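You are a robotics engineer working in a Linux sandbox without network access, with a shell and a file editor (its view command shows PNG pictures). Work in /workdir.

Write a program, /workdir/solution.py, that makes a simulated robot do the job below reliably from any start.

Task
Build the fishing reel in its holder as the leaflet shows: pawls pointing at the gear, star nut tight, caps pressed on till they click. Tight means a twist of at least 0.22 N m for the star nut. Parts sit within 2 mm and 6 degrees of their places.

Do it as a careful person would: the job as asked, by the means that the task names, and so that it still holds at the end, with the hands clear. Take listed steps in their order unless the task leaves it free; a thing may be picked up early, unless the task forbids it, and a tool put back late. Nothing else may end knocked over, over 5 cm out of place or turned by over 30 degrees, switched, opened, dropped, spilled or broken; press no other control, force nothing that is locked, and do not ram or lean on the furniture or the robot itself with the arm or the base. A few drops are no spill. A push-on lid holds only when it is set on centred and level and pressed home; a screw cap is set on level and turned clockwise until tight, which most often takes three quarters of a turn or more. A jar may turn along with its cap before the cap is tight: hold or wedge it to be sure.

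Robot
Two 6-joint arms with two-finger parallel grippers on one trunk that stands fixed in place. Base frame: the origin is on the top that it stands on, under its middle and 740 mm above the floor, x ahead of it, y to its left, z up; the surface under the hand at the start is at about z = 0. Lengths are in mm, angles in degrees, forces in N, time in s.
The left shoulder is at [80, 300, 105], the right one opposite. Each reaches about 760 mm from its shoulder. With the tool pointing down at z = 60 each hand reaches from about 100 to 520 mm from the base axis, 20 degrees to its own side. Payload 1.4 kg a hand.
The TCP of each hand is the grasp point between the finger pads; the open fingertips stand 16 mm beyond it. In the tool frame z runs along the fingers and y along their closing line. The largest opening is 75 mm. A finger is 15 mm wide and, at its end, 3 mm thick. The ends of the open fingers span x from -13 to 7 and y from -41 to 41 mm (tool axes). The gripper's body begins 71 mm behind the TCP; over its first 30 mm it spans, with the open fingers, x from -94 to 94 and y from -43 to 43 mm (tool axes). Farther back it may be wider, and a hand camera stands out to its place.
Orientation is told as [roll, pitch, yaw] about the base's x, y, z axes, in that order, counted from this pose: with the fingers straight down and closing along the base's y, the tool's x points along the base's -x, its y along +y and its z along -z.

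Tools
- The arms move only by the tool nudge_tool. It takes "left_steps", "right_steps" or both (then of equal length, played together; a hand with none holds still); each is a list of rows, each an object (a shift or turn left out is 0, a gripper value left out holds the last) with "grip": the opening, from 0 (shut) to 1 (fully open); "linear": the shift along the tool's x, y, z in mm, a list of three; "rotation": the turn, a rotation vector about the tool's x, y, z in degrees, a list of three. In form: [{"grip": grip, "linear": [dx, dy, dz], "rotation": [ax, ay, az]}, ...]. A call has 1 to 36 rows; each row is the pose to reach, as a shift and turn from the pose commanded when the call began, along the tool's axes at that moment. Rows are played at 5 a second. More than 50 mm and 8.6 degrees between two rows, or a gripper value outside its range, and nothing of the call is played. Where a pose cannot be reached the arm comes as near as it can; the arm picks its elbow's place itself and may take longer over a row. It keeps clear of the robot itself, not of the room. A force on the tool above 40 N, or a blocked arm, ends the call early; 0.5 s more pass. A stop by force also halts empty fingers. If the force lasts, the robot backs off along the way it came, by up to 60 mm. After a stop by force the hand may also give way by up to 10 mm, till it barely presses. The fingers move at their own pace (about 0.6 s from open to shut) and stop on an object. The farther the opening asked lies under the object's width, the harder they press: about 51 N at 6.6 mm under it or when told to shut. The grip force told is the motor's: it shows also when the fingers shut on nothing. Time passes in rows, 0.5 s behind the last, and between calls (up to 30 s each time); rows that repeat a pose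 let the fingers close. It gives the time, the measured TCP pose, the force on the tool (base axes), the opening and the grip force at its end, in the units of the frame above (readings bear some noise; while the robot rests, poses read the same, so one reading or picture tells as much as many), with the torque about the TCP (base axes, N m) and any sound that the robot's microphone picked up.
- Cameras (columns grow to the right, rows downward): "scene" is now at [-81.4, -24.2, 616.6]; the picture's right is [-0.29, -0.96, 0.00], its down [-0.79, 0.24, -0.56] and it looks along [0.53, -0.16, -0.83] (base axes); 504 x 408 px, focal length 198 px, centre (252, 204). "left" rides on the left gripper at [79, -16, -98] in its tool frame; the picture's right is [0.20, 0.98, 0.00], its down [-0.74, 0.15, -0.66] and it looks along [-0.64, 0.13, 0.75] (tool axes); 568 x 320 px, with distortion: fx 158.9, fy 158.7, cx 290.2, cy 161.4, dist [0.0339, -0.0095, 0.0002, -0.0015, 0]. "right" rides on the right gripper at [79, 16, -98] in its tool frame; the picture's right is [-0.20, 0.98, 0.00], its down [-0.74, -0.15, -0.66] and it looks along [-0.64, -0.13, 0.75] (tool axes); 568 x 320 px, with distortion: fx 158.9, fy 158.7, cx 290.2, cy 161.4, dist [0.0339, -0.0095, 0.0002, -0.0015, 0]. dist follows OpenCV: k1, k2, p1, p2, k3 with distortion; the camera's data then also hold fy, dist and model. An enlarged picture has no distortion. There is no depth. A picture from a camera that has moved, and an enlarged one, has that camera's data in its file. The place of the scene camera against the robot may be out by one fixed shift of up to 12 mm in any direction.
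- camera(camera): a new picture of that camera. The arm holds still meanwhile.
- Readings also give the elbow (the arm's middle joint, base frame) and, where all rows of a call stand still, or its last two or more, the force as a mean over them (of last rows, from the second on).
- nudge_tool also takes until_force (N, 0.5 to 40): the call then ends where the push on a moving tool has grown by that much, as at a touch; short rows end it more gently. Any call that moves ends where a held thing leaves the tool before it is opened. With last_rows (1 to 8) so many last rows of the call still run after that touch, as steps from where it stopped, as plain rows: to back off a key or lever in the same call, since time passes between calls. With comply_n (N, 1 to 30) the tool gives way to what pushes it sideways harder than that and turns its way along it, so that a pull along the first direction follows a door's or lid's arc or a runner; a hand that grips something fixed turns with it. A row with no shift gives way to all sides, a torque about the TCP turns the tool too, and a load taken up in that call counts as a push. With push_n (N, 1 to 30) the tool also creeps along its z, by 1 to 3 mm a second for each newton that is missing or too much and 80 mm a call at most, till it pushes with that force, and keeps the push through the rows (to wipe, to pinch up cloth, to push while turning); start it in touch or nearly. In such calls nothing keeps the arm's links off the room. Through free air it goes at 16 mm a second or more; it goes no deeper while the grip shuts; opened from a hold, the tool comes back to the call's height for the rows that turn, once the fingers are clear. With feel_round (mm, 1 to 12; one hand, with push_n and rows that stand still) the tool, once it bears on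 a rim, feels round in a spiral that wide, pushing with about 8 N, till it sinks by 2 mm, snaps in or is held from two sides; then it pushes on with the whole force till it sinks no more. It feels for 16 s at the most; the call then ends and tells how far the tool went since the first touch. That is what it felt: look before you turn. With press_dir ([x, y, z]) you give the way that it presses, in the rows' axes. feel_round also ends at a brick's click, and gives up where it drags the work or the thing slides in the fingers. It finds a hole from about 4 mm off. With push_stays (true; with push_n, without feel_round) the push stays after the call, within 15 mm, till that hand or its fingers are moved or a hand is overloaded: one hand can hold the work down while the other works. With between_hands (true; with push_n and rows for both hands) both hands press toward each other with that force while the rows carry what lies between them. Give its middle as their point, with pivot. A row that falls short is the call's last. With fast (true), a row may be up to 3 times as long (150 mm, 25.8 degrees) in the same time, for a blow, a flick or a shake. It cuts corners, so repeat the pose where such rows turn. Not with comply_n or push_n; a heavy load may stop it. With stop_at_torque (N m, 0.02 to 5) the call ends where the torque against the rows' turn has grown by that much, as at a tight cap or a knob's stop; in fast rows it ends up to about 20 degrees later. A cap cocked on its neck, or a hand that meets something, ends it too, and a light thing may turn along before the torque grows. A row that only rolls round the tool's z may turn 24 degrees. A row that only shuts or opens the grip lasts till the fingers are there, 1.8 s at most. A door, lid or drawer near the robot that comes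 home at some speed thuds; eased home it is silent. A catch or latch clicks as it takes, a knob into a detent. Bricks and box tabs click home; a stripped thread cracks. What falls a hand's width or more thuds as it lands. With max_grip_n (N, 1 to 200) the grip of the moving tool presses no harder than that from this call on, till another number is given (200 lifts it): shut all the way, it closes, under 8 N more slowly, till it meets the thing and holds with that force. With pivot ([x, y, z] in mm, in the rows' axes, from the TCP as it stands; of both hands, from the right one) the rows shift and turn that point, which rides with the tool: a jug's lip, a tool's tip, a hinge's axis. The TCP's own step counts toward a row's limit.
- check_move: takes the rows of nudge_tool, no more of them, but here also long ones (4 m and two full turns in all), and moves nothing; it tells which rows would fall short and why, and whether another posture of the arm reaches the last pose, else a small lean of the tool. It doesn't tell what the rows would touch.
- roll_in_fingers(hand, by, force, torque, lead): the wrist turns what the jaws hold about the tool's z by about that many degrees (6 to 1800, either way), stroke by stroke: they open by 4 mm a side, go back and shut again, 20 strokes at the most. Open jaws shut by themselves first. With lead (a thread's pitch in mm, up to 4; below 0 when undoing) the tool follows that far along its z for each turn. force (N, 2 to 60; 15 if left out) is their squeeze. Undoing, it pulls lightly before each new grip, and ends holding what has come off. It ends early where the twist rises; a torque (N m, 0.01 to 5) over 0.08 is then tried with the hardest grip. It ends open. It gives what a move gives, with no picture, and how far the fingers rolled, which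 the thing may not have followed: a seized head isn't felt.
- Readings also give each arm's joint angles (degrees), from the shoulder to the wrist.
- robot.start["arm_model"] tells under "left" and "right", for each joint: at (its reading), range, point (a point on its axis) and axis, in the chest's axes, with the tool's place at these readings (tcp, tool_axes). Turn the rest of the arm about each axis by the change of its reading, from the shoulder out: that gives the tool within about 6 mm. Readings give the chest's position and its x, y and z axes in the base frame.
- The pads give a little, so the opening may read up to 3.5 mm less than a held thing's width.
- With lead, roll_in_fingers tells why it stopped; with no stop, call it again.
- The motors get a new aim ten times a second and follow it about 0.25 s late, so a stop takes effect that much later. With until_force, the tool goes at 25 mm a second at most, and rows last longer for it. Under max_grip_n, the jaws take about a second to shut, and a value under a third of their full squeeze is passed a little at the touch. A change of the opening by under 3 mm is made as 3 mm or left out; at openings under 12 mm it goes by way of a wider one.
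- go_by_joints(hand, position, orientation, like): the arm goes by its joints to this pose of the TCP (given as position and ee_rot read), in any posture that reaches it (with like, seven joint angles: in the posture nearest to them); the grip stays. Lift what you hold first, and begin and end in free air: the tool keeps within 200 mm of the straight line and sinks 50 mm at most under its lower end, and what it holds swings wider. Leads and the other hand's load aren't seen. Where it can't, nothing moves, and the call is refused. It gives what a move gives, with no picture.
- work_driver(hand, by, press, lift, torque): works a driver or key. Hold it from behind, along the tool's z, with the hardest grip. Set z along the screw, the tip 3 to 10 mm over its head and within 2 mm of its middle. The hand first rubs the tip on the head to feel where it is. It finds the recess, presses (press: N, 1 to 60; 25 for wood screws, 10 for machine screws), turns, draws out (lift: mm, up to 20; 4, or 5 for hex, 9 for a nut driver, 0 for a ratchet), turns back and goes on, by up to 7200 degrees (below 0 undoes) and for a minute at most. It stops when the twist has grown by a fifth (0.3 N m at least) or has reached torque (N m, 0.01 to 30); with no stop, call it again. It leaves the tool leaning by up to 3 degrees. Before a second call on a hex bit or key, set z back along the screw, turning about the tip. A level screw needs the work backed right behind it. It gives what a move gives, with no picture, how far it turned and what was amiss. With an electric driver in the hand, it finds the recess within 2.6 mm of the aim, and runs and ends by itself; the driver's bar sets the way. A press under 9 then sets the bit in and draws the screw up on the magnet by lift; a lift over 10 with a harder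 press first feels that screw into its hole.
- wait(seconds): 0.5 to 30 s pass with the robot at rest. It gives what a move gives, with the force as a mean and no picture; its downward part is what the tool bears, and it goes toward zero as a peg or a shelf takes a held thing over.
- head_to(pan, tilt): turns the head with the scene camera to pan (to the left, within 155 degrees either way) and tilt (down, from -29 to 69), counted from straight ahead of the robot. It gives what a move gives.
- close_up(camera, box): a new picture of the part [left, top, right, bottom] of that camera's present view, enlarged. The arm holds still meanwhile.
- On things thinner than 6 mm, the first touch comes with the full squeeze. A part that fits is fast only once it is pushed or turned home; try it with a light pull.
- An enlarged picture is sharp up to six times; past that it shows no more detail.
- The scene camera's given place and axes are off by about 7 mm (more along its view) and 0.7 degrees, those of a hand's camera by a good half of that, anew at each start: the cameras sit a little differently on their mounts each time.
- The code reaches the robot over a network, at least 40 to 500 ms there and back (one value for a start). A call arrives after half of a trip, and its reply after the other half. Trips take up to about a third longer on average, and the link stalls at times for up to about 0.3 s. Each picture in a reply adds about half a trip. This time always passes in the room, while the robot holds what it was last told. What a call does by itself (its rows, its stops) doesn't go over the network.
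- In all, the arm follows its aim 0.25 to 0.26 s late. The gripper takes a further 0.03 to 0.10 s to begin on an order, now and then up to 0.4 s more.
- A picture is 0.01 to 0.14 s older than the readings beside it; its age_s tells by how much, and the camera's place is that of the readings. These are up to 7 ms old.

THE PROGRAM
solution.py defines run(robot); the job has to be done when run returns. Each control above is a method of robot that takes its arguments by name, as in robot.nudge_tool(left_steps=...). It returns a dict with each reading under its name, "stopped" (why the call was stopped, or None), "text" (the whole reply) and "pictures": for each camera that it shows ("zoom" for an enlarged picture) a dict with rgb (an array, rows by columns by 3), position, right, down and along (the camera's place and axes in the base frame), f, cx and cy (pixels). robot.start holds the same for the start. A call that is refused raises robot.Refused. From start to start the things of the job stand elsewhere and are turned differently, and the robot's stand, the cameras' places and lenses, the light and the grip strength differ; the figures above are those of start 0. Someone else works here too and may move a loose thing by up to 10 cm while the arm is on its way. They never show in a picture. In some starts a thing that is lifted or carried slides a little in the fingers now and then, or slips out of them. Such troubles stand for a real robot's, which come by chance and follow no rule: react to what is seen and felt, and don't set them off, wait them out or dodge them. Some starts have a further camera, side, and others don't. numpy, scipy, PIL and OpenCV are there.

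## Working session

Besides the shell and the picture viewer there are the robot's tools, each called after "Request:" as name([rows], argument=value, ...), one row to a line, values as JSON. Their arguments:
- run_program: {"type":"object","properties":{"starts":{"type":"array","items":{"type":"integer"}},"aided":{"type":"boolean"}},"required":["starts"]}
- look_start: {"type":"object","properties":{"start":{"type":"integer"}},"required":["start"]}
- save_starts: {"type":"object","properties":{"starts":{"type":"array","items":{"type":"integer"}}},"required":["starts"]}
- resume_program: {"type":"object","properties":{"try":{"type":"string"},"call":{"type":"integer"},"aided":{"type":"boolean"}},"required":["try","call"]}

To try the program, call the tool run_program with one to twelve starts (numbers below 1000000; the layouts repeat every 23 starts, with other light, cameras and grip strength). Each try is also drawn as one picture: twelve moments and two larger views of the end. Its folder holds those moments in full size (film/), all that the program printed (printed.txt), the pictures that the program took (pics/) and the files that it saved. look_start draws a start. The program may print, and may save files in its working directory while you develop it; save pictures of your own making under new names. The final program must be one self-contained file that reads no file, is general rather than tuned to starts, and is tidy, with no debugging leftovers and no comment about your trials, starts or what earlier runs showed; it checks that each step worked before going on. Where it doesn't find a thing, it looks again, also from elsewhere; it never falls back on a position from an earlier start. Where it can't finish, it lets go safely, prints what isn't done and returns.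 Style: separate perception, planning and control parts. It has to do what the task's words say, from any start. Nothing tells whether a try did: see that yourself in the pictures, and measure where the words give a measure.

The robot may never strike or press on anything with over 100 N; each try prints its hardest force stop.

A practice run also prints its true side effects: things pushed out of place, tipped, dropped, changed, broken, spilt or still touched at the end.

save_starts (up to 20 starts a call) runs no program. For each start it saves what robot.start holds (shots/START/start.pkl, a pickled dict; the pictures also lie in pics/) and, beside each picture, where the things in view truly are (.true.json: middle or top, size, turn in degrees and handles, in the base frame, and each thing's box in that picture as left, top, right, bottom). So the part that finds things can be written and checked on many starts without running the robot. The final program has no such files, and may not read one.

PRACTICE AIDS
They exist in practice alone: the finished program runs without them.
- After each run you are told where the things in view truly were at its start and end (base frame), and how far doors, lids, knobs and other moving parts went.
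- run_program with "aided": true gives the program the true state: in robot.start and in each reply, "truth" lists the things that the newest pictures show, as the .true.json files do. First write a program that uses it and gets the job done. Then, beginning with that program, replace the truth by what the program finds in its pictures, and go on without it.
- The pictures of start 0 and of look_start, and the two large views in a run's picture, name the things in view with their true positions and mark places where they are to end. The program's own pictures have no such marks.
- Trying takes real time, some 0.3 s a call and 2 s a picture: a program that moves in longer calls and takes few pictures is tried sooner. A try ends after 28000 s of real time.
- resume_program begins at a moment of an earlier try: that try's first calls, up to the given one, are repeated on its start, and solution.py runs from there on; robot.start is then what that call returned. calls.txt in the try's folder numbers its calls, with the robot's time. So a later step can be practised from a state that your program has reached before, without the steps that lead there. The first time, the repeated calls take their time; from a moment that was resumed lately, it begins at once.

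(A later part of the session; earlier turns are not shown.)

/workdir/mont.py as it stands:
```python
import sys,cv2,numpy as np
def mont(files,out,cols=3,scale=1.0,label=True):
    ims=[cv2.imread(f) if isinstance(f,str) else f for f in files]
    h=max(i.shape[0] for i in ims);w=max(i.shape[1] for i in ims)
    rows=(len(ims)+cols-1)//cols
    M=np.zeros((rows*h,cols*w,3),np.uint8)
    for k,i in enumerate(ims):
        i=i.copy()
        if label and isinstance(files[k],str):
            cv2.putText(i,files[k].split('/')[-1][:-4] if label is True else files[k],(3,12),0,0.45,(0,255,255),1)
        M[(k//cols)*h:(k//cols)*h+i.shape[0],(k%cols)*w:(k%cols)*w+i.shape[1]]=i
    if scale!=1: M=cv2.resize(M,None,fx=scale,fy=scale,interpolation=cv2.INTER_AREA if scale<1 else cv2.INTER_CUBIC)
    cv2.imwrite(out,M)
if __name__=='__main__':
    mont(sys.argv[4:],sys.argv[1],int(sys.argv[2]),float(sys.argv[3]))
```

```bash
cd /workdir && cat src/40_finding.py src/25_parts.py src/35_cameras.py; cat exp/far.py; cat dev/trace.py | head -120
```

```text
# ======================================================================================================
# Perception: finding the things on the table
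# ======================================================================================================

TABLE, BLUE, RED, WARM, DARK, PLAIN, UNSEEN = range(7)
TABLE_GREEN = np.array([102.0, 128.0, 96.0], np.float32)
PAINTS = {name: np.array([0, *weights, 0], np.float32) for name, weights in {
    "blue": (1, 0, 0, 0.3, 0.3), "red": (0, 1, 0.2, 0.3, 0.3), "brass": (0, 0.3, 1, 0.7, 0.7),
    "steel": (0.2, 0, 0.7, 0.9, 1), "sealed": (1, 0, 0.7, 0.9, 1), "black": (0.2, 0, 0.2, 1, 0.8),
    "ivory": (0, 0, 1, 0.3, 0.9), "wood": (0, 0.4, 1, 0.3, 0.3), "paper": (0.2, 0.5, 0.5, 0, 1)}.items()}
ON_TABLE = Doubt(spread((30, 30, 2), (0.3, 0.3, 20)))


def sort_colours(view):
    """Tells for each pixel whether it shows the green table, and if not, roughly which colour it has."""
    smooth = cv2.GaussianBlur(view.rgb.astype(np.float32), (0, 0), 1.0) + 6
    coarse = smooth[::4, ::4]
    ground = view.on_plane(np.dstack(np.meshgrid(*(np.arange(0, n, 4) for n in view.size))), 0)
    green = (coarse[..., 1] > np.maximum(1.06 * coarse[..., 0], 1.03 * coarse[..., 2])) & (coarse[..., 1] > 35)
    green &= view.filled[::4, ::4] & (np.hypot(ground[..., 0] - 250, ground[..., 1]) < 700)
    if green.sum() > 50:
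        smooth *= TABLE_GREEN / np.median(coarse[green], 0)
    red, green, blue = cv2.split(smooth)
    usual = np.log(TABLE_GREEN[[0, 2]] / TABLE_GREEN[1])
    hue = np.log(np.dstack([red, blue]) / green[..., None]) / (usual @ usual)
    along, across = hue @ usual, hue @ np.array([usual[1], -usual[0]])
    washed_out = green > 1.5 * cv2.blur(green, (41, 41))
    table = (along > np.where(washed_out, 0.9, 0.38)) & (along < 2.5) & (np.abs(across) < 0.3 + 0.15 * along)
    tests = [~view.filled, table, (blue > 1.25 * red) & (blue > 1.05 * green),
             (red > 1.25 * green) & (red - green > 2.5 * (green - blue)) & (red > 45),
             smooth.max(2) < 58, (red > 1.3 * blue) & (red > 0.9 * green)]
    return np.select(tests, [UNSEEN, TABLE, BLUE, RED, DARK, WARM], PLAIN).astype(np.uint8)


def painted_share(view, kind, pose):
    """How well the colours fit that a view shows where a thing would be."""
    part = view.around(pose(kind.shape.corners), 50, 2.0)
    colours = sort_colours(part)[silhouette(part, kind.shape, pose) > 0]
    colours = colours[(colours != TABLE) & (colours != UNSEEN)]
    return float(PAINTS[kind.paint][colours].mean()) if len(colours) else 0.0


def silhouette(view, shape, pose, margin=0.0, gap=0.0, mask=None):
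    """The pixels that a shape covers, with a margin in pixels and a gap in mm around it."""
    mask = np.zeros(view.filled.shape, np.uint8) if mask is None else mask
    for piece in shape.pieces:
        points = pose(piece)
        points = points[(points - view.pose.p) @ view.pose.axis > 10]
        if len(points) > 2:
            hull = cv2.convexHull(np.round(np.clip(view.project(points), -20000, 20000)).astype(np.int32))
            cv2.fillConvexPoly(mask, hull, 1)
            border = margin + gap * view.f / max(norm(points.mean(0) - view.pose.p), 80.0)
            if border:
                cv2.polylines(mask, [hull], True, 1, 2 * math.ceil(border))
    return mask


def set_on_feet(view):
    """Corrects the place of a scene camera by the robot's own feet in its picture."""
    coarse, fine = (view.around(FEET.corners, 70, finest) for finest in (0.6, 1.5))
    doubt = Doubt(spread(12, 0.8), about=view.pose.p)
    tries = slide_search(coarse, FEET, [Pose()], 70, slack=1.5)
    fits = [refine([coarse], FEET, pose, Pose(), doubt, widths=(4, 2, 1.2)) for pose in tries]
    if fits:
        fit = refine([fine], FEET, max(fits, key=lambda fit: fit.score).pose, Pose(), doubt, widths=(2, 1.2))
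        if fit.score > 0.4 and fit.count > 40:
            return view.seen_from(fit.pose.inverse() @ view.pose)
    return view


def best_turn(view, shape, pose, others):
    """The turn about its own axis that lays a shape's marks on the most edges."""
    def suits(turn):
        turned = pose @ Pose(R=rot_z(turn))
        _, pixels, normals, weights = view.outline(shape.marks, turned, 4.0, [(shape, turned), *others])
        if len(pixels) < 6:
            return 0.0
        return weights @ match_edges(*view.edge_peaks(pixels, normals, 4), 0 * weights, 1.8)[1] / (weights.sum() + 10)
    return max(np.arange(-90, 90, 2.5), key=lambda turn: suits(turn) + 0.03 * (turn == 0))


def locate(view, shape, poses, reach, doubt, others=(), expected=None, finest=3.0, any_turn=False):
    """The best fit of a shape near some poses: first on a coarse copy of the view, then on a fine one."""
    corners = np.concatenate([pose(shape.corners) for pose in poses[::1 + len(poses) // 6]])
    scale = min(1.6, 50 / shape.radius) * (2 if reach < 8 else 1)
    coarse, fine = (view.around(corners, reach + 4, k) for k in (scale, min(finest, 45 * finest / shape.radius)))
    tries = slide_search(coarse, shape, poses, reach, others, 1 + 2 * (len(poses) > 1 or expected is not None),
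                         1.0 if shape.radius < 30 else 2.0)
    fits = [refine([coarse], shape, pose, expected or pose, doubt, others, (2.5, 1.5, 1.0), 3.0) for pose in tries]
    if not fits:
        return Fit(poses[0], 0.0, 0.0)
    best = max(fits, key=lambda fit: fit.score * math.sqrt(fit.count)).pose
    turn = Pose(R=rot_z(best_turn(coarse, shape, best, others) if any_turn and shape.marks else 0))
    return refine([fine], shape, best @ turn, (expected or best) @ turn, doubt, others, (2.0, 1.4, 1.0), 3.0)


def place_upright(view, kind, point, reach, others=(), yaws=None):
    yaws = kind.yaws(min(20.0, 800 / kind.shape.radius)) if yaws is None else yaws
    return locate(view, kind.shape, [Pose(point, rot_z(yaw)) for yaw in yaws], reach, ON_TABLE, others, any_turn=True)


class Sighting:
    """Something seen in one view: for each kind that it might be, a pose and how well that suits (0 to 1)."""

    def __init__(self, guesses):
        self.guesses = guesses
        self.kind = max(guesses, key=lambda kind: guesses[kind][0])
        self.merit, self.pose = guesses[self.kind]


class Finder:
    """Explains a view thing by thing, the large ones first."""

    def __init__(self, view):
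        self.view, self.colours = view, sort_colours(view)
        self.explained = np.zeros(view.filled.shape, np.uint8)
        self.known = []
        for shape, pose in view.blockers:
            self.colours[silhouette(view, shape, pose, 0.012 * view.f) > 0] = UNSEEN

    def explain(self, shape, pose, gap=2.0):
        silhouette(self.view, shape, pose, 1.5, gap, self.explained)
        self.known.append((shape, pose))

    def from_above(self, grid):
        """The colours that points show."""
        pixels = self.view.project(grid)
        return np.where(self.view.contains(pixels) & ((grid - self.view.pose.p) @ self.view.pose.axis > 1),
                        self.view.sample(self.colours, pixels), UNSEEN)

    def paint_share(self, kind, pose):
        colours = self.colours[(silhouette(self.view, kind.shape, pose) > 0) & (self.explained == 0)]
        colours = colours[(colours != TABLE) & (colours != UNSEEN)]
        return float(PAINTS[kind.paint][colours].mean()) if len(colours) else 0.0

    def judge(self, kind, fit):
        """How well a fit suits, by its edges, its colours and how much of it is seen."""
        top = fit.pose.raised(min(kind.shape.height, 16.0))(0.6 * kind.shape.radius * round_directions(12))
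        seen = np.mean(self.from_above(top) != UNSEEN)
        return Sighting({kind: (fit.score * self.paint_share(kind, fit.pose) * min(1.0, 0.3 + seen), fit.pose)})

    def leaflet(self):
        """Looks for a leaning white board with table in front of it."""
        def rows(across):
            return np.array([(x, -97 + share * (97 + LEAFLET_TOP), 265 * share) for x in across for share in shares(4)[:, 0]])
        face, beside = rows(np.linspace(-195, 195, 7)), rows((-230, 230))
        front = np.array([(x, -112, 0) for x in np.linspace(-195, 195, 7)])
        places = np.array(list(itertools.product(range(100, 1000, 20), range(-700, 700, 20), [0])), float)
        best = (0.0, places[0], 0)
        for yaw in range(-170, 0, 5):
            near = places[np.mean(self.from_above(places[:, None] + front @ rot_z(-yaw)) == TABLE, 1) > 0.25]
            near = near[PAINTS["paper"][self.from_above(near[:, None] + face[::4] @ rot_z(-yaw))].mean(1) > 0.2]
            on, off = (PAINTS["paper"][self.from_above(near[:, None] + points @ rot_z(-yaw))].mean(1)
                       for points in (face, beside))
            merit = on - 0.3 * off + 0.3 * np.mean(self.from_above(near[:, None] + front @ rot_z(-yaw)) == TABLE, 1)
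            if len(near) and merit.max() > best[0]:
                best = (float(merit.max()), near[merit.argmax()], yaw)
        fit = place_upright(self.view, LEAFLET, best[1], 35, yaws=best[2] + np.arange(-6, 7, 2))
        return Sighting({LEAFLET: (fit.score * min(best[0], 1.0), fit.pose)})

    def large(self, kind, middle, reach):
        """Looks for a large thing by its colour and then by its outline."""
        radius = LARGE_KINDS[kind]
        steps = np.arange(-reach - 2 * radius, reach + 2 * radius, 4.0)
        grid = np.dstack(np.meshgrid(middle[0] + steps, middle[1] + steps, [min(kind.shape.height, 16.0)]))
        colours = self.from_above(grid)
        paint = np.where(self.view.sample(self.explained, self.view.project(grid)), 0, PAINTS[kind.paint][colours])
        inner, outer = (cv2.GaussianBlur(paint, (0, 0), k * radius / 4) for k in (0.45, 1.1))
        merit = (inner - 0.6 * outer) * (cv2.GaussianBlur((colours == TABLE).astype(np.float32), (0, 0), radius / 4) > 0.15)
        tops = np.argwhere((merit == ndimage.maximum_filter(merit, int(radius / 4))) & (merit > 0.18))
        tops = sorted(tops, key=lambda top: -merit[top[0], top[1]])[:4]
        fits = [place_upright(self.view, kind, flat(grid[row, column]), 0.6 * radius, self.known) for row, column in tops]
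        return max((self.judge(kind, fit) for fit in fits), key=lambda found: found.merit, default=None)

    def blobs(self):
        """Unexplained patches of a small part's size that have table around them: middle and pixels of each."""
        foreign = (self.colours != TABLE) & (self.colours != UNSEEN) & (self.explained == 0)
        foreign = cv2.morphologyEx(foreign.astype(np.uint8), cv2.MORPH_CLOSE, np.ones((3, 3), np.uint8))
        _, labels, boxes, middles = cv2.connectedComponentsWithStats(foreign)
        found = []
        for label in 1 + np.flatnonzero(boxes[1:, 4] > 12):
            left, top, width, height, area = boxes[label]
            point = self.view.on_plane(middles[label], 8)
            scale = self.view.scale(point)
            if not 30 < area / scale ** 2 < 4500 or max(width, height) > 130 * scale or norm(point) > 1100:
                continue
            circle = middles[label] + (0.6 * max(width, height) + 3 * scale) * round_directions(24)[:, :2]
            around = self.view.sample(self.colours, circle)
            if np.mean(around == TABLE) > 0.3 and np.mean(around == UNSEEN) < 0.2:
                pixels = np.argwhere(labels[top:top + height, left:left + width] == label)[:, ::-1] + [left, top]
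                found.append((middles[label], pixels))
        return sorted(found, key=lambda blob: -len(blob[1]))

    def identify(self, pixels, kinds):
        """Tries each kind on a patch."""
        guesses = {}
        for kind in kinds:
            paint = float(PAINTS[kind.paint][self.view.sample(self.colours, pixels)].mean())
            point = self.view.on_plane(pixels.mean(0), 0.75 * kind.shape.height)
            scale = self.view.scale(point)
            span = np.ptp(pixels, axis=0).max() / scale
            if paint < 0.35 or span < 0.7 * kind.shape.radius:
                continue
            others = [(shape, pose) for shape, pose in self.known if norm(pose.p - point) < shape.radius + 2 * shape.height]
            fit = place_upright(self.view, kind, flat(point), 6 + 0.3 * span, others)
            part = self.view.around(fit.pose(kind.shape.corners), 2)
            inside = pixels + part.centre - self.view.centre
            covered = part.contains(inside) & (part.sample(silhouette(part, kind.shape, fit.pose, 1.5), inside) > 0)
            if covered.any() and fit.count > 8:
                paint = float(PAINTS[kind.paint][self.view.sample(self.colours, pixels[covered])].mean())
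                guesses[kind] = (fit.score * paint * covered.mean() ** 0.5, fit.pose)
        return Sighting(guesses) if guesses else None

    def small(self, kinds, wanted=lambda point: True):
        """All small things at places that are wanted."""
        found, tried = [], set()
        for _ in range(2):
            for middle, pixels in self.blobs():
                pixels = pixels[self.view.sample(self.explained, pixels) == 0]
                mark = (len(pixels), *np.round(middle))
                if mark not in tried and len(pixels) > 12 and wanted(self.view.on_plane(middle, 8)):
                    tried.add(mark)
                    sighting = self.identify(pixels, kinds)
                    if sighting and sighting.merit > 0.3:
                        found.append(sighting)
                        self.explain(sighting.kind.shape, sighting.pose)
        return found

# ======================================================================================================
# The things of the job, and the hand
# ======================================================================================================

SPINDLE_TOP = 98.0
PAWL_PIN, PAWL_PIN_TOP = 35.0, 16.7
GUARD_PINS, GUARD_PIN_TOP = -68.2, 19.7
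HANDLE_PIN, HANDLE_PIN_TOP = 41.2, 57.0
HOLDER_TOP = 18.0
REST_TOP = 15.0
FINGERTIP = 16.0
LEAFLET_TOP = 57.0


def pin(radius, chamfer, z0, z1, at):
    return Lathe([(radius, z0), (radius, z1 - chamfer), (radius - chamfer, z1)],
                 rings=[(radius - chamfer, z1, 1.5), (radius, z1 - chamfer, 0.4)], at=at, weight=1.8)


def bush(radius, height, bevel, bore, mouth, foot=1.0, printed=()):
    """A plain ring with a bevelled rim and a countersunk bore; foot tells how well its lower edge shows."""
    wall = [(radius, 0), (radius, height - bevel), (radius - bevel, height)]
    hole = [(bore, 0), (bore, height - mouth + bore), (mouth, height)]
    rings = [(radius, 0, foot)] + [(r, z, 1.0) for r, z in wall[1:] + hole[1:]] + [(r, height, 1.5) for r in printed]
    return Shape([Lathe(wall, hole, rings)])


def guide_block(axes, inner, outer, sides, top_inner):
    def level(start, z):
        return [axes @ [r, w, z] for r, w in ((start, sides[0]), (outer, sides[0]), (outer, sides[1]), (start, sides[1]))]
    return [Block(level(inner, HOLDER_TOP), level(inner, 24), show="sides bottom"),
            Block(level(inner, 24), level(top_inner, 30), show="top sides")]
< truncated lines 262-324 >
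...   return Shape([Lathe([(17, z), (17, z + 3)], [(6.6, z), (6.6, z + 3)], rings)])


def cap_shape(radius):
    return Shape([Lathe([(radius, 0), (radius, 13)], rings=[(radius, 0, 1)], rounded=radius / 2)])


def rest_shape():
    return Shape([Block.box(-30, 30, -25, 25, 0, 5), Block.box(-6.8, 6.8, -25, 25, 5, REST_TOP)])


def finger_solids(gap):
    """Both fingers in the tool's frame: wedges with a flat side toward the camera."""
    levels = [(FINGERTIP, -6.2, 6.4, 2.5), (-12.2, -26.2, 7.2, 7.05), (-25, -38, 7.35, 12.3), (-37, -58, 7.5, 17.2),
              (-50, -94, 7.7, 22.5), (-58, -94, 7.8, 25.5)]
    solids = []
    for sign in (-1, 1):
        rings = [[(x, sign * (gap / 2 + y), z) for x, y in ((far, 0), (near, 0), (near, thick), (far, thick))]
                 for z, far, near, thick in levels]
        solids += [Block(a, b, weight=0) for a, b in zip(rings, rings[1:])]
        solids += [Lines([ring[2] for ring in rings[4::-1]] + [rings[0][1]] + [ring[0] for ring in rings[:3]])]
    return solids


@functools.lru_cache(maxsize=64)
def hand_shape(gap):
    rack, body = (max(least, gap / 2 + 26) for least in (36.0, 43.0))
    return Shape(finger_solids(gap) + [Block.box(-95, 9, -rack, rack, -71, -61, weight=0),
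                                       Block.box(-95, 9, -body, body, -104, -71, weight=0)])


def lens_of(sign):
    return 84, -17 * sign, -103


@functools.lru_cache(maxsize=2)
def camera_shape(sign):
    lens = lens_of(sign)
    return Shape([Capsule((-10, 0, -114), lens, 8), Capsule(lens, lens, 21), Capsule((-44, 0, -110), (-44, 0, -140), 30)])


def feet_shape():
    """The mast's foot and the plates that the arms stand on."""
    solids = [Lathe([(50, 0), (50, 40), (44, 40), (44, 58), (31, 58), (31, 105)], rings=[(50, 0, 1)])]
    for side in (-300, 300):
        solids += [Block.box(25, 95, side - 100, side + 100, 0, 0.5, show="top")]
        solids += [Lathe([], at=(x, side + y), rings=[(3, 0, 1.5)]) for x in (40, 80) for y in (-90, -50, 50, 90)]
    return Shape(solids)


def leaflet_shape():
    board = [[(-210, y - 2, z), (210, y - 2, z), (210, y, z), (-210, y, z)] for y, z in ((-94.5, 0), (LEAFLET_TOP, 265))]
    stand = [[(-210, y0, z), (210, y0, z), (210, y1, z), (-210, y1, z)] for y0, y1, z in ((-94, 96, 0), (2, 4, 170))]
    rim = [board[0][0], board[0][1], board[1][1], board[1][0]]
    return Shape([Block(*board, weight=0), Block(*stand, weight=0), Lines(np.array(rim) - [0, 0.2, 0], True)])


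FEET = feet_shape()
MAST = Shape([Capsule((0, 0, 105), (-160, 0, 560), 20)] + [Capsule((60, y, 30), (60, y, 105), 42) for y in (-300, 300)])
HEAD = Shape([Capsule((-125, -50, 600), (-125, 50, 600), 55)])


class Kind:
    """A kind of thing. It looks the same after a turn by its period (0: it is round)."""

    def __init__(self, name, shape, paint, period=0.0, count=1, weight=0.0):
        self.name, self.shape, self.paint = name, shape, paint
        self.period, self.count, self.weight = period, count, weight

    def yaws(self, step):
        return np.arange(0, self.period, self.period / math.ceil(self.period / step)) if self.period else [0.0]


LEAFLET = Kind("leaflet", leaflet_shape(), "paper", 360)
HOLDER = Kind("holder", holder_shape(), "wood", 360)
PLATE = Kind("back plate", plate_shape(), "black", 360, weight=3.0)
PAWL = Kind("pawl", pawl_shape(), "steel", 360, 2)
GEAR = Kind("gear", gear_shape(), "brass", 22.5)
BEARING = Kind("bearing", bush(12, 8, 0.6, 6.5, 7.5, 0.4, (8.1, 10.33)), "sealed", count=2)
SPOOL = Kind("spool", spool_shape(), "red", 180, weight=1.5)
REST = Kind("washer rest", rest_shape(), "wood", 180)
WASHER = Kind("cork washer", washer_shape(), "wood")
REST_WITH_WASHER = Kind("cork washer on its rest", Shape(REST.shape.solids + washer_shape(REST_TOP).solids), "wood", 180)
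PRESSURE_PLATE = Kind("pressure plate", bush(17.15, 8, 0.5, 6.4, 7.4, 0.4), "steel")
SLEEVE = Kind("sleeve", bush(10, 12, 0.45, 6.4, 7.4), "black")
NUT = Kind("star nut", nut_shape(), "brass", 60)
SPINDLE_CAP = Kind("spindle cap", cap_shape(9.5), "red")
HANDLE = Kind("handle", bush(9, 25, 0.4, 4.35, 5.65), "ivory", count=2)
HANDLE_CAP = Kind("handle cap", cap_shape(8), "blue", count=2)
GUARD = Kind("line guard", guard_shape(), "steel", 180)
LARGE_KINDS = {HOLDER: 85, PLATE: 60, SPOOL: 54}
SMALL_KINDS = (PAWL, GEAR, BEARING, REST_WITH_WASHER, PRESSURE_PLATE, SLEEVE, NUT, SPINDLE_CAP, HANDLE, HANDLE_CAP, GUARD)

# ======================================================================================================
# Perception: taking pictures
# ======================================================================================================


class Camera:
    """Takes enlarged pictures of wanted places and joins them into one view."""

    def __init__(self, robot, name):
        self.robot, self.name = robot, name
        picture = robot.start["pictures"][name]
        self.f, self.centre = float(picture["f"]), np.array([picture["cx"], picture["cy"]], float)
        self.size = np.array(picture["rgb"].shape[1::-1], float)
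        self.bend = picture.get("dist", (0.0, 0.0))[:2]
        self.told = camera_pose(picture)

    def pixels(self, pose, points):
        """Where points lie in the plain picture; those out of sight are left out."""
        local = pose.inverse()(np.atleast_2d(points))
        plane = local[:, :2] / np.maximum(local[:, 2:], 1e-3)
        spread = np.minimum((plane ** 2).sum(1, keepdims=True), 4.0)
        pixels = self.f * plane * (1 + self.bend[0] * spread + self.bend[1] * spread ** 2) + self.centre
        return pixels[(local[:, 2] > 1) & np.all((pixels > 0) & (pixels < self.size), 1)]

    def boxes(self, pixels, zoom):
        """Boxes of one enlargement that together cover some pixels."""
        tile = self.size / zoom
        low, high = pixels.min(0), pixels.max(0)
        counts = np.maximum(np.ceil((high - low - 0.07 * tile) / (0.93 * tile)), 1).astype(int)
        first = (low + high - tile - (counts - 1) * 0.93 * tile) / 2
        boxes = []
        for index in itertools.product(range(counts[0]), range(counts[1])):
            corner = np.clip(first + 0.93 * tile * index, 0, self.size - tile)
            if np.all((pixels >= corner) & (pixels <= corner + tile), 1).any():
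                boxes.append([float(v) for v in (*corner, *(corner + tile))])
        return boxes

    def take(self, pose, points, zoom):
        """Enlarged pictures that show the points, from a camera that is at about this pose."""
        pixels = self.pixels(pose, points)
        boxes = self.boxes(pixels, zoom) if len(pixels) else []
        return [self.robot.close_up(camera=self.name, box=box)["pictures"]["zoom"] for box in boxes]

def _run(robot):
    b=Builder(robot);b.start();pickle.dump(_state(b),open('state0.pkl','wb'))
    def reach(t): return min(a.linkage.reach_to(t.pose.p) for a in b.arms)
    for seat in SEATS:
        for _ in range(7):
            far=[t for t in b.scene.loose(seat.kind)[:seat.kind.count] if reach(t)>625]
            if not far: break
            t=far[0];arm=min(b.arms,key=lambda a:a.linkage.reach_to(t.pose.p));T('==== FIT',SEATS.index(seat),t.kind.name,int(reach(t)))
            try:
                t=b.confirm(arm,t);b.make_handy(arm,t,b.scene.one(HOLDER).pose.p)
            except Trouble as e:
                print('trouble',e)
                for a in b.arms:
                    if a.load:
                        if isinstance(e,Slip): b.forget(a.load);a.load=None;a.slide(a.tool.raised(20))
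                        else: b.put_aside(a)
                if "can't be taken" in str(e): break
    b.finish()
# ---- dev tracing ----
import pickle,time,os,traceback
np.set_printoptions(precision=1,suppress=True,linewidth=200)
_T=open('trace.txt','w');_N=[0];_B=[None];_RT=[0]
def T(*a): _T.write(f'{_RT[0]:6.1f} '+' '.join(f'{x:.2f}' if isinstance(x,float) else str(x) for x in a)+'\n');_T.flush()
def _pack(v): return dict(png=cv2.imencode('.jpg',v.rgb[:,:,::-1],[1,96,cv2.IMWRITE_JPEG_SAMPLING_FACTOR,cv2.IMWRITE_JPEG_SAMPLING_FACTOR_444])[1],filled=cv2.imencode('.png',v.filled.astype('u1'))[1],f=v.f,centre=v.centre,pose=(v.pose.p,v.pose.R))
def _shot(tag,view,items,**kw):
    _N[0]+=1;os.makedirs('dbg',exist_ok=True)
    e=_pack(view);e.update(tag=tag,t=_RT[0],items=[(k.name,p.p,p.R) for k,p in items],**kw);pickle.dump(e,open(f'dbg/{_N[0]:04d}.pkl','wb'));return f'#{_N[0]}'
def _things(sc): return [(t.kind.name,t.pose.p,t.pose.R,t.state,t.merit) for t in sc.things]
def _wrap(cls,name):
    def deco(f):
        old=getattr(cls,name);setattr(cls,name,lambda *a,**k:f(old,*a,**k));return f
    return deco
@_wrap(Posture,'note')
def _(old,s,r): _RT[0]=r['t'];old(s,r)
@_wrap(Arm,'note')
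def _(old,s,r):
    old(s,r);x=r['text']
    for l in x.split('\n'):
        if not(l.startswith(('left_','right_','chest','head ','t:','left joints allow','right joints allow')) or not l.strip()): T('  TEXT',l[:260])
    if r['stopped']: T('  STOPPED',r['stopped'])
@_wrap(HandEye,'follow')
def _(old,s,view,thing,others=(),*a,**k):
    t0=s.posture.tool;p0=thing.pose;L=[];g=globals();lo=g['locate']
    g['locate']=lambda *a,**k:(L.append(lo(*a,**k)),L[-1])[1]
    try: f=old(s,view,thing,others,*a,**k)
    finally: g['locate']=lo
    t1=s.posture.tool
    n=_shot('follow',view,[(thing.kind,t0.inverse()@L[0].pose)],gap=s.posture.gap,tool=(t1.p,t1.R),read=s.posture.read,side=s.posture.linkage.side,things=_things(_B[0].scene))
    T('  follow',n,thing.kind.name,'ok' if f else 'FAIL',L[0].score,int(L[0].count),'tool',t1.p-t0.p,rotation_vector(t1.R@t0.R.T),'thing',(thing.pose.p-p0.p)[:2],round(wrap(thing.pose.yaw-p0.yaw),1));return f
_H=[None]
@_wrap(HandEye,'held')
def _(old,s,view,kind,exp,shift,*a):
    f=old(s,view,kind,exp,shift,*a)
    if shift is not SLIDING[0]: _H[0]=f;return f
    g=_H[0];w=f.score>max(g.score+.12,.3);b=f if w else g;n=_shot('held',view,[(kind,b.pose)],gap=s.posture.gap)
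    T('  held',n,kind.name,b.score,'gap',s.posture.gap,'d',b.pose.p-exp.p,rotation_vector(b.pose.R@exp.R.T),'SLID from' if w else 'wide',(g if w else f).score);return f
@_wrap(HandEye,'calibrate')
def _(old,s): r=old(s);T('calib',r,s.mount.p);return r
@_wrap(HandEye,'look_round')
def _(old,s,sc,*a,**k):
    V=[];ov=s.view;s.view=lambda *a:(V.append(ov(*a)),V[-1])[1]
    try: r=old(s,sc,*a,**k)
    finally: del s.view
    t=s.posture.tool;n=V[0] and _shot('round',V[0],[(x.kind,t.inverse()@x.pose) for x in r],gap=s.posture.gap,tool=(t.p,t.R))
    T(' round',n,[f'{x.kind.name} {x.merit:.2f} {x.pose.p[:2]}' for x in r],'err',s.posture.errors);return r
@_wrap(Scene,'survey')
def _(old,s,v):
    t=time.process_time();old(s,v);n=_shot('survey',v,[],qs={a.side:a.posture.read for a in _B[0].arms});T('survey',n,time.process_time()-t,len(s.things))
@_wrap(Bench,'survey')
def _(old,s): old(s);T('scene',[f'{x.kind.name[:9]} {x.merit:.2f} {x.pose.p[:2].astype(int)}' for x in s.scene.things])
@_wrap(Bench,'__init__')
def _(old,s,r): _B[0]=s;old(s,r)
@_wrap(Bench,'pick')
def _(old,s,arm,t,g): T('PICK',arm.side,t.kind.name,t.pose.p,'r',int(arm.linkage.reach_to(t.pose.p)),'way',int(wrap(g.way+t.pose.yaw-arm.linkage.direction_to(t.pose.p))),'lean',g.lean,'spare',g.spare);return old(s,arm,t,g)
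@_wrap(Builder,'best_plan')
def _(old,s,t,seat):
    r=old(s,t,seat)
    if t in s.scene.things: T(' plan',t.kind.name,r and (r[0].side,round(r[1],1),r[2].lean))
    return r
@_wrap(Bench,'set_down')
def _(old,s,arm,p,*a): T('SET_DOWN',arm.side,p.p);return old(s,arm,p,*a)
@_wrap(Arm,'slide')
def _(old,s,tool,*a,**k):
    d=tool.p-s.tool.p;r=old(s,tool,*a,**k);P=(0,0,16)
    T('   slide',d,'miss',s.tool(P)-tool(P),round(s.tool.turn_to(tool),1),'F',np.array(s.reply[s.side+'_force']),*(['load z',s.load.pose.p[2]] if s.load else ['tip z',lowest_point(hand_shape(20),s.tool)[2]]),*(['push',s.push] if s.push else []));return r
@_wrap(Arm,'travel')
def _(old,s,st,*a,**k): T(' travel',s.side,[s.posture.tool_at(q).p.astype(int).tolist() for q in st]);return old(s,st,*a,**k)
@_wrap(HandEye,'seated')
def _(old,s,kind,place,rise,others):
    V=[];ov=s.view;s.view=lambda *a:(V.append(ov(*a)),V[-1])[1];L=[];g=globals();lo=g['refine'];g['refine']=lambda *a,**k:(L.append(lo(*a,**k)),L[-1])[1]
    try: b=old(s,kind,place,rise,others)
    finally: del s.view;g['refine']=lo
    t=s.posture.tool;n=V[0] and _shot('measure',V[0],[(kind,t.inverse()@b.pose)],gap=s.posture.gap,tool=(t.p,t.R),things=_things(_B[0].scene));r=place.inverse()@b.pose
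    T(' MEASURE',n,kind.name,b.score,int(b.count),r.p,round(r.yaw,1),round(r.tilt,1),'rival',max([f.score for f in L if abs(f.pose.p[2]-b.pose.p[2])>2 and f.count>.3*b.count]+[0.]));return b
@_wrap(Builder,'straighten')
def _(old,s,arm,seat,a): T('TURN',a);return old(s,arm,seat,a)
@_wrap(Bench,'in_the_way')
def _(old,s,arm,t): r=old(s,arm,t);T('DRAG blocker of',t.kind.name,r and r.kind.name);return r
_ps=plan_stroke
def plan_stroke(room,t):
    r=_ps(room,t);T('DRAG',t.kind.name,'r',int(room.posture.linkage.reach_to(t.pose.p)),r and ('lean',int(angle_between(r.tool.axis,-UP)),'q',room.posture.nearest_joints(r.poses(t)[0])[0].astype(int),'beyond',int(norm(flat(r.tool((0,0,16))))),'len',int(norm(r.shift))));return r
@_wrap(Builder,'press_home')
def _(old,s,*a): T('PRESS');return old(s,*a)
@_wrap(Arm,'swing')
def _(old,s,t,ab,an,*a,**k):
    r=old(s,t,ab,an,*a,**k)
    if s.load: T('  swing',an,'z',s.load.pose.p[2],'xy',(s.load.pose.p-ab)[:2],'ft',s.twist,'gap',s.gap)
    return r
@_wrap(Posture,'felt')
def _(old,s,p,h): T('  felt',p[2]-h);old(s,p,h)
@_wrap(Arm,'close')
def _(old,s,f): old(s,f);T('  closed',s.gap,s.reply[s.side+'_finger_force'])
@_wrap(Builder,'fit')
def _(old,s,seat):
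    if seat not in s.fitted: pickle.dump(_state(s),open(f'state{SEATS.index(seat)}.pkl','wb'))
    T('==== FIT',SEATS.index(seat),seat.kind.name,'call',s.robot.n,'cpu',int(time.process_time()));return old(s,seat)
def _state(s):
    return dict(things=[(t.kind.name,t.pose.p,t.pose.R,t.state,{k.name:v for k,v in t.merits.items()},t.unsure) for t in s.scene.things],maps=(s.scene.bare,s.scene.foreign,s.scene.searched),n=s.robot.n,
      arms=[(a.aim,a.trail,a.posture.errors,a.posture.covariance,a.eye.mount.p,a.eye.mount.R,a.posture.first_covariance) for a in s.arms])
_TR={}
def _truth(tr):
    for t in (tr['things'] if isinstance(tr,dict) else tr):
        key=t['name'];v=(tuple(t.get('centre',t.get('top',()))),t.get('yaw'),*(['tilt',t['tilt']] if t.get('tilt') else []))
        if key not in _TR: _TR[key]=[];_TR.setdefault('first',T('TRUTH0',t) or 1)
        if v not in _TR[key]:
            if _RT[0]>0: T('      TRUTH',key,*v)
            _TR[key].append(v)
class _Robot:
    def __init__(s,r): s._r=r;s.n=0;s.start=r.start;s.Refused=r.Refused
    def __getattr__(s,k):
        f=getattr(s._r,k)
        def g(**kw):
            s.n+=1;r=f(**kw)
            if r.get('truth'): _truth(r['truth'])
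            return r
        return g
_print=print
def print(*a): T('PRINT',*a);_print(f'{_RT[0]:.0f}',*a)
```

```bash
cd /workdir && cat show.py; cat tr.sh; W=200 ./tr.sh 026_start7 "FIT 0" 30; echo; grep -n "handle" runs/026_start15/trace.txt | cut -c1-220 | tail -12
```

```text
from lab import *
a=sys.argv;show(a[1],[int(x) for x in a[4:]],int(a[2]),w=int(a[3]))
#!/bin/bash
# tr.sh RUN [from-pattern] [lines]
f=$(ls -d /workdir/runs/$1*/ | head -1)trace.txt
if [ -n "$2" ]; then sed -n "/$2/,\$p" $f; else cat $f; fi | sed -E 's/\[ +/[/g; s/ +/ /g; s/\. / /g; s/\.\]/]/g; s/\.0,/,/g; s/\.0\)/)/g' | cut -c1-${W:-200} | head -${3:-200}
 49.3 ==== FIT 0 back plate 729
 49.3 travel left [[658, 310, 170]]
 88.9 follow #16 back plate ok 0.50 870 tool [-1.6 -0.1 -2.9] [-0.1 0.8 0.1] thing [0.6 -0.3] -0.30
 88.9 round #17 ['back plate 0.59 [789.5 312.7]', 'gear 0.39 [714.2 414.6]'] err [0.1 0.1 0 2.3 -0.2 -1.9 7.6 1.7 -0.7]
 88.9 PICK left back plate [789.5 312.7 0 ] r 729 way -3 lean 62 spare 6.00
 88.9 travel left [[774, 313, 96]]
 91.9 follow #18 back plate FAIL 0.16 1085 tool [0 0 0] [0 0 0] thing [0 0] 0.00
 91.9 PRINT trouble the back plate isn't where it was
 91.9 ==== FIT 0 back plate 729
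 91.9 travel left [[659, 310, 170]]
 94.1 follow #19 back plate ok 0.51 900 tool [0 -0 -0.9] [-0 0.2 0 ] thing [-0.6 -0.1] 0.00
 94.1 round #20 ['back plate 0.59 [788.9 312.6]', 'gear 0.41 [713.6 414.6]'] err [0.1 0.1 0.1 2.5 -0.2 -2 8.2 1.7 -0.9]
 94.1 PICK left back plate [788.9 312.6 0 ] r 728 way -3 lean 62 spare 6.00
 94.1 travel left [[774, 312, 97]]
 97.0 follow #21 back plate FAIL 0.17 1014 tool [0 0 0] [0 0 0] thing [0 0] 0.00
 97.0 PRINT trouble the back plate isn't where it was
 97.0 ==== FIT 0 back plate 728
 97.0 travel left [[658, 310, 170]]
 99.3 follow #22 back plate ok 0.50 879 tool [-0 0.1 0.1] [-0 0 0] thing [-0.1 -0.1] 0.10
 99.3 round #23 ['back plate 0.59 [788.8 312.5]', 'gear 0.38 [713.7 414.4]'] err [0.1 0.1 0.1 2.5 -0.2 -2 8.4 1.7 -0.7]
 99.3 PICK left back plate [788.8 312.5 0 ] r 728 way -3 lean 62 spare 6.00
 99.3 travel left [[775, 312, 97]]
 102.3 follow #24 back plate FAIL 0.17 1076 tool [0 0 0] [0 0 0] thing [0 0] 0.00
 102.3 PRINT trouble the back plate isn't where it was
 102.3 ==== FIT 0 back plate 728
 102.3 travel left [[658, 310, 170]]
 104.5 follow #25 back plate ok 0.50 878 tool [0.1 0.2 -0 ] [-0 0 0] thing [-0.2 -0.2] 0.00
 104.5 round #26 ['back plate 0.59 [788.6 312.3]', 'gear 0.39 [713.5 414.3]'] err [0.1 0.1 0.1 2.5 -0.2 -2 8.6 1.8 -0.6]
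 104.5 PICK left back plate [788.6 312.3 0 ] r 728 way -3 lean 62 spare 6.00
 104.5 travel left [[775, 312, 97]]

80:  96.9 PRINT trouble the handle isn't where it was
81:  96.9 ==== FIT 12 handle 758
83:  99.8  round #22 ['handle 0.34 [ 813.2 -388.8]'] err [-0.   0.1 -0.   1.  -0.6 -0.1  3.9  1.7  0.5]
84:  99.8 PRINT trouble the handle isn't where it was
85:  99.8 ==== FIT 12 handle 758
87: 102.8  round #23 ['handle 0.31 [ 813.6 -388.9]'] err [-0.   0.1 -0.   1.  -0.6 -0.1  3.9  1.7  0.5]
88: 102.8 PRINT trouble the handle isn't where it was
89: 102.8 ==== FIT 12 handle 758
91: 106.0  round #24 ['handle 0.31 [ 812.8 -389. ]'] err [-0.   0.1 -0.   1.  -0.6 -0.1  3.9  1.7  0.5]
92: 106.0 PRINT trouble the handle isn't where it was
93: 106.0 ==== FIT 12 handle 758
96: 109.2 PRINT trouble the handle isn't where it was
```

```bash
cd /workdir && cat lab.py | head -70; python3 show.py 026_start7 2 700 17 18 && cp v/a.png v/b.png && python3 show.py 026_start15 2 700 22 23
```

```text
import glob,pickle,sys,time,json,os
for _f in sorted(glob.glob('/workdir/src/*.py')):
    if _f.split('/')[-1][:2]<os.environ.get('UPTO','99'): exec(compile(open(_f).read(),_f,'exec'))
from mont import mont
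np.set_printoptions(precision=2,suppress=True,linewidth=160)
def draw(view,shape,pose,others=(),gain=1.0,up=1,im=None,col=(0,255,255),spacing=5):
    if im is None:
        im=(255*(view.rgb[:,:,::-1]/255.)**(1/gain)).astype('u1').copy()
        if up!=1: im=cv2.resize(im,None,fx=up,fy=up,interpolation=cv2.INTER_CUBIC)
    for u,v in view.outline(shape,pose,spacing,others)[1]:
        cv2.circle(im,(int(((u+.5)*up-.5)*16),int(((v+.5)*up-.5)*16)),8,col,-1,cv2.LINE_AA,4)
    return im
def tagged(run):
    L=pickle.load(open(run+'/log.pkl','rb'));out=[]
    for e in L:
        if e[0]=='go': rd=e[-1];side=e[1]
        if e[0]=='tag': out.append(dict(name=e[1],P=e[2],rd=rd,side=side,pics=[],run=run))
        if e[0]=='pic' and e[2] is not None and out: out[-1]['pics'].append(e[-1]['pictures']['zoom'])
    return out
def toolpose(r,s):
    e=r[s+'_ee_rot'];return Pose(r[s+'_position'],rot_z(e[2])@rot_y(e[1])@rot_x(e[0])@TOOL_DOWN)
def undist(p,z=2):
    K=np.array([[p['f'],0,p['cx']-.5],[0,p['fy'],p['cy']-.5],[0,0,1]]);K2=np.array([[p['f']*z,0,283.5],[0,p['f']*z,119.5],[0,0,1]])
    m=cv2.initUndistortRectifyMap(K,np.array(p['dist'],float),None,K2,(568,320),cv2.CV_32FC1)
    return dict(p,rgb=cv2.remap(p['rgb'],*m,cv2.INTER_CUBIC),f=p['f']*z,cx=284,cy=120)
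NAMES={'reel back plate':'plate','check pawl':'pawl','ratchet gear':'gear','ball bearing':'bearing','line spool':'spool','cork washer':'washer','pressure plate':'pplate','spacer sleeve':'sleeve','reel handle':'handle','line guard':'guard','star nut':'star','spindle cap':'scap','handle cap':'hcap'}
def truth(s):
    th={}
    for f in glob.glob(f'/workdir/shots/{s}/pics/*.true.json'):
        for t in json.load(open(f))['things']: th[(t['name'],tuple(t['centre']))]=t
    return list(th.values())
def unpack(e):
    rgb=cv2.imdecode(e['png'],1)[:,:,::-1].copy()
    return View(rgb,e['f'],e['centre'],Pose(*e['pose']),(),cv2.imdecode(e['filled'],0)>0)
def loadlog(run): return pickle.load(open(run+'/log.pkl','rb'))
try: KINDS={'reel back plate':PLATE,'check pawl':PAWL,'ratchet gear':GEAR,'ball bearing':BEARING,'line spool':SPOOL,'cork washer':WASHER,'pressure plate':PRESSURE_PLATE,'spacer sleeve':SLEEVE,'reel handle':HANDLE,'line guard':GUARD,'star nut':NUT,'spindle cap':SPINDLE_CAP,'handle cap':HANDLE_CAP,'washer rest':REST}
except NameError: pass
def detect_all(v):
    F=Finder(v);res=[]
    for k,r in((HOLDER,85),(PLATE,60),(SPOOL,54)):
        g=F.large(k,(300,0),700,r)
        if g and g.merit>0.25: F.explain(k.shape,g.pose,4);res.append(g)
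    return res+F.small()
def true_view(v,T,res=None,tol=60):
    from scipy.optimize import least_squares
    res=res or detect_all(v);A=[];B=[]
    for g in res:
        if g.merit<.45 or g.kind in(HOLDER,PLATE,PAWL): continue
        kk=REST if g.kind is REST_WITH_WASHER else g.kind
        c=[np.array(t['centre']) for t in T if KINDS.get(t['name']) is kk]
        if not c: continue
        c=min(c,key=lambda c:norm(flat(c-g.pose.p)));z=kk.shape.height*.75
        if norm(flat(c-g.pose.p))<tol: A.append(v.project(g.pose.p+z*UP));B.append(flat(c)+z*UP)
    A=np.array(A);B=np.array(B)
    def mv(x):
        w=copy.copy(v);w.pose=v.pose.turned(rotation(x[3:])).shifted(x[:3]);return w
    r=least_squares(lambda x:np.r_[(mv(x).project(B)-A).ravel()/.7,x/[10,10,10,2,2,2]],np.zeros(6),loss='soft_l1')
    return mv(r.x),r.x,np.abs(r.fun[:-6]).mean()*.7,len(A)
def topview(v,x0,x1,y0,y1,z=0,k=2,grid=20):
    G=np.dstack(np.meshgrid(np.arange(x0,x1,1/k),np.arange(y1,y0,-1/k),[z]));im=cv2.remap(v.rgb[:,:,::-1],v.project(G).astype('f4'),None,cv2.INTER_CUBIC)
    im=(255*(im/255)**.6).astype('u1')
    for x in range(math.ceil(x0/grid)*grid,x1,grid):
        cv2.putText(im,str(x),(int((x-x0)*k)-8,10),0,.33,(0,255,255))
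        for y in range(math.ceil(y0/grid)*grid,y1,grid): cv2.circle(im,(int((x-x0)*k),int((y1-y)*k)),1,(0,255,255),-1);cv2.putText(im,str(y),(0,int((y1-y)*k)+3),0,.33,(0,255,255))
    return im
def tv(s,tag,i):
    e=[e for e in loadlog(f'runs/013_start{s}') if e['tag']==tag][i];v=unpack(e);v.pose=Pose(*pickle.load(open('v/trueposes.pkl','rb'))[s,tag,i]);v.e=e;return v
def sideview(v,o,u0,u1,z0,z1,k=2,grid=20,e=None):
    o=np.array(o,float)
    if e is None: e=unit(np.cross(flat(o-v.pose.p),UP))
```

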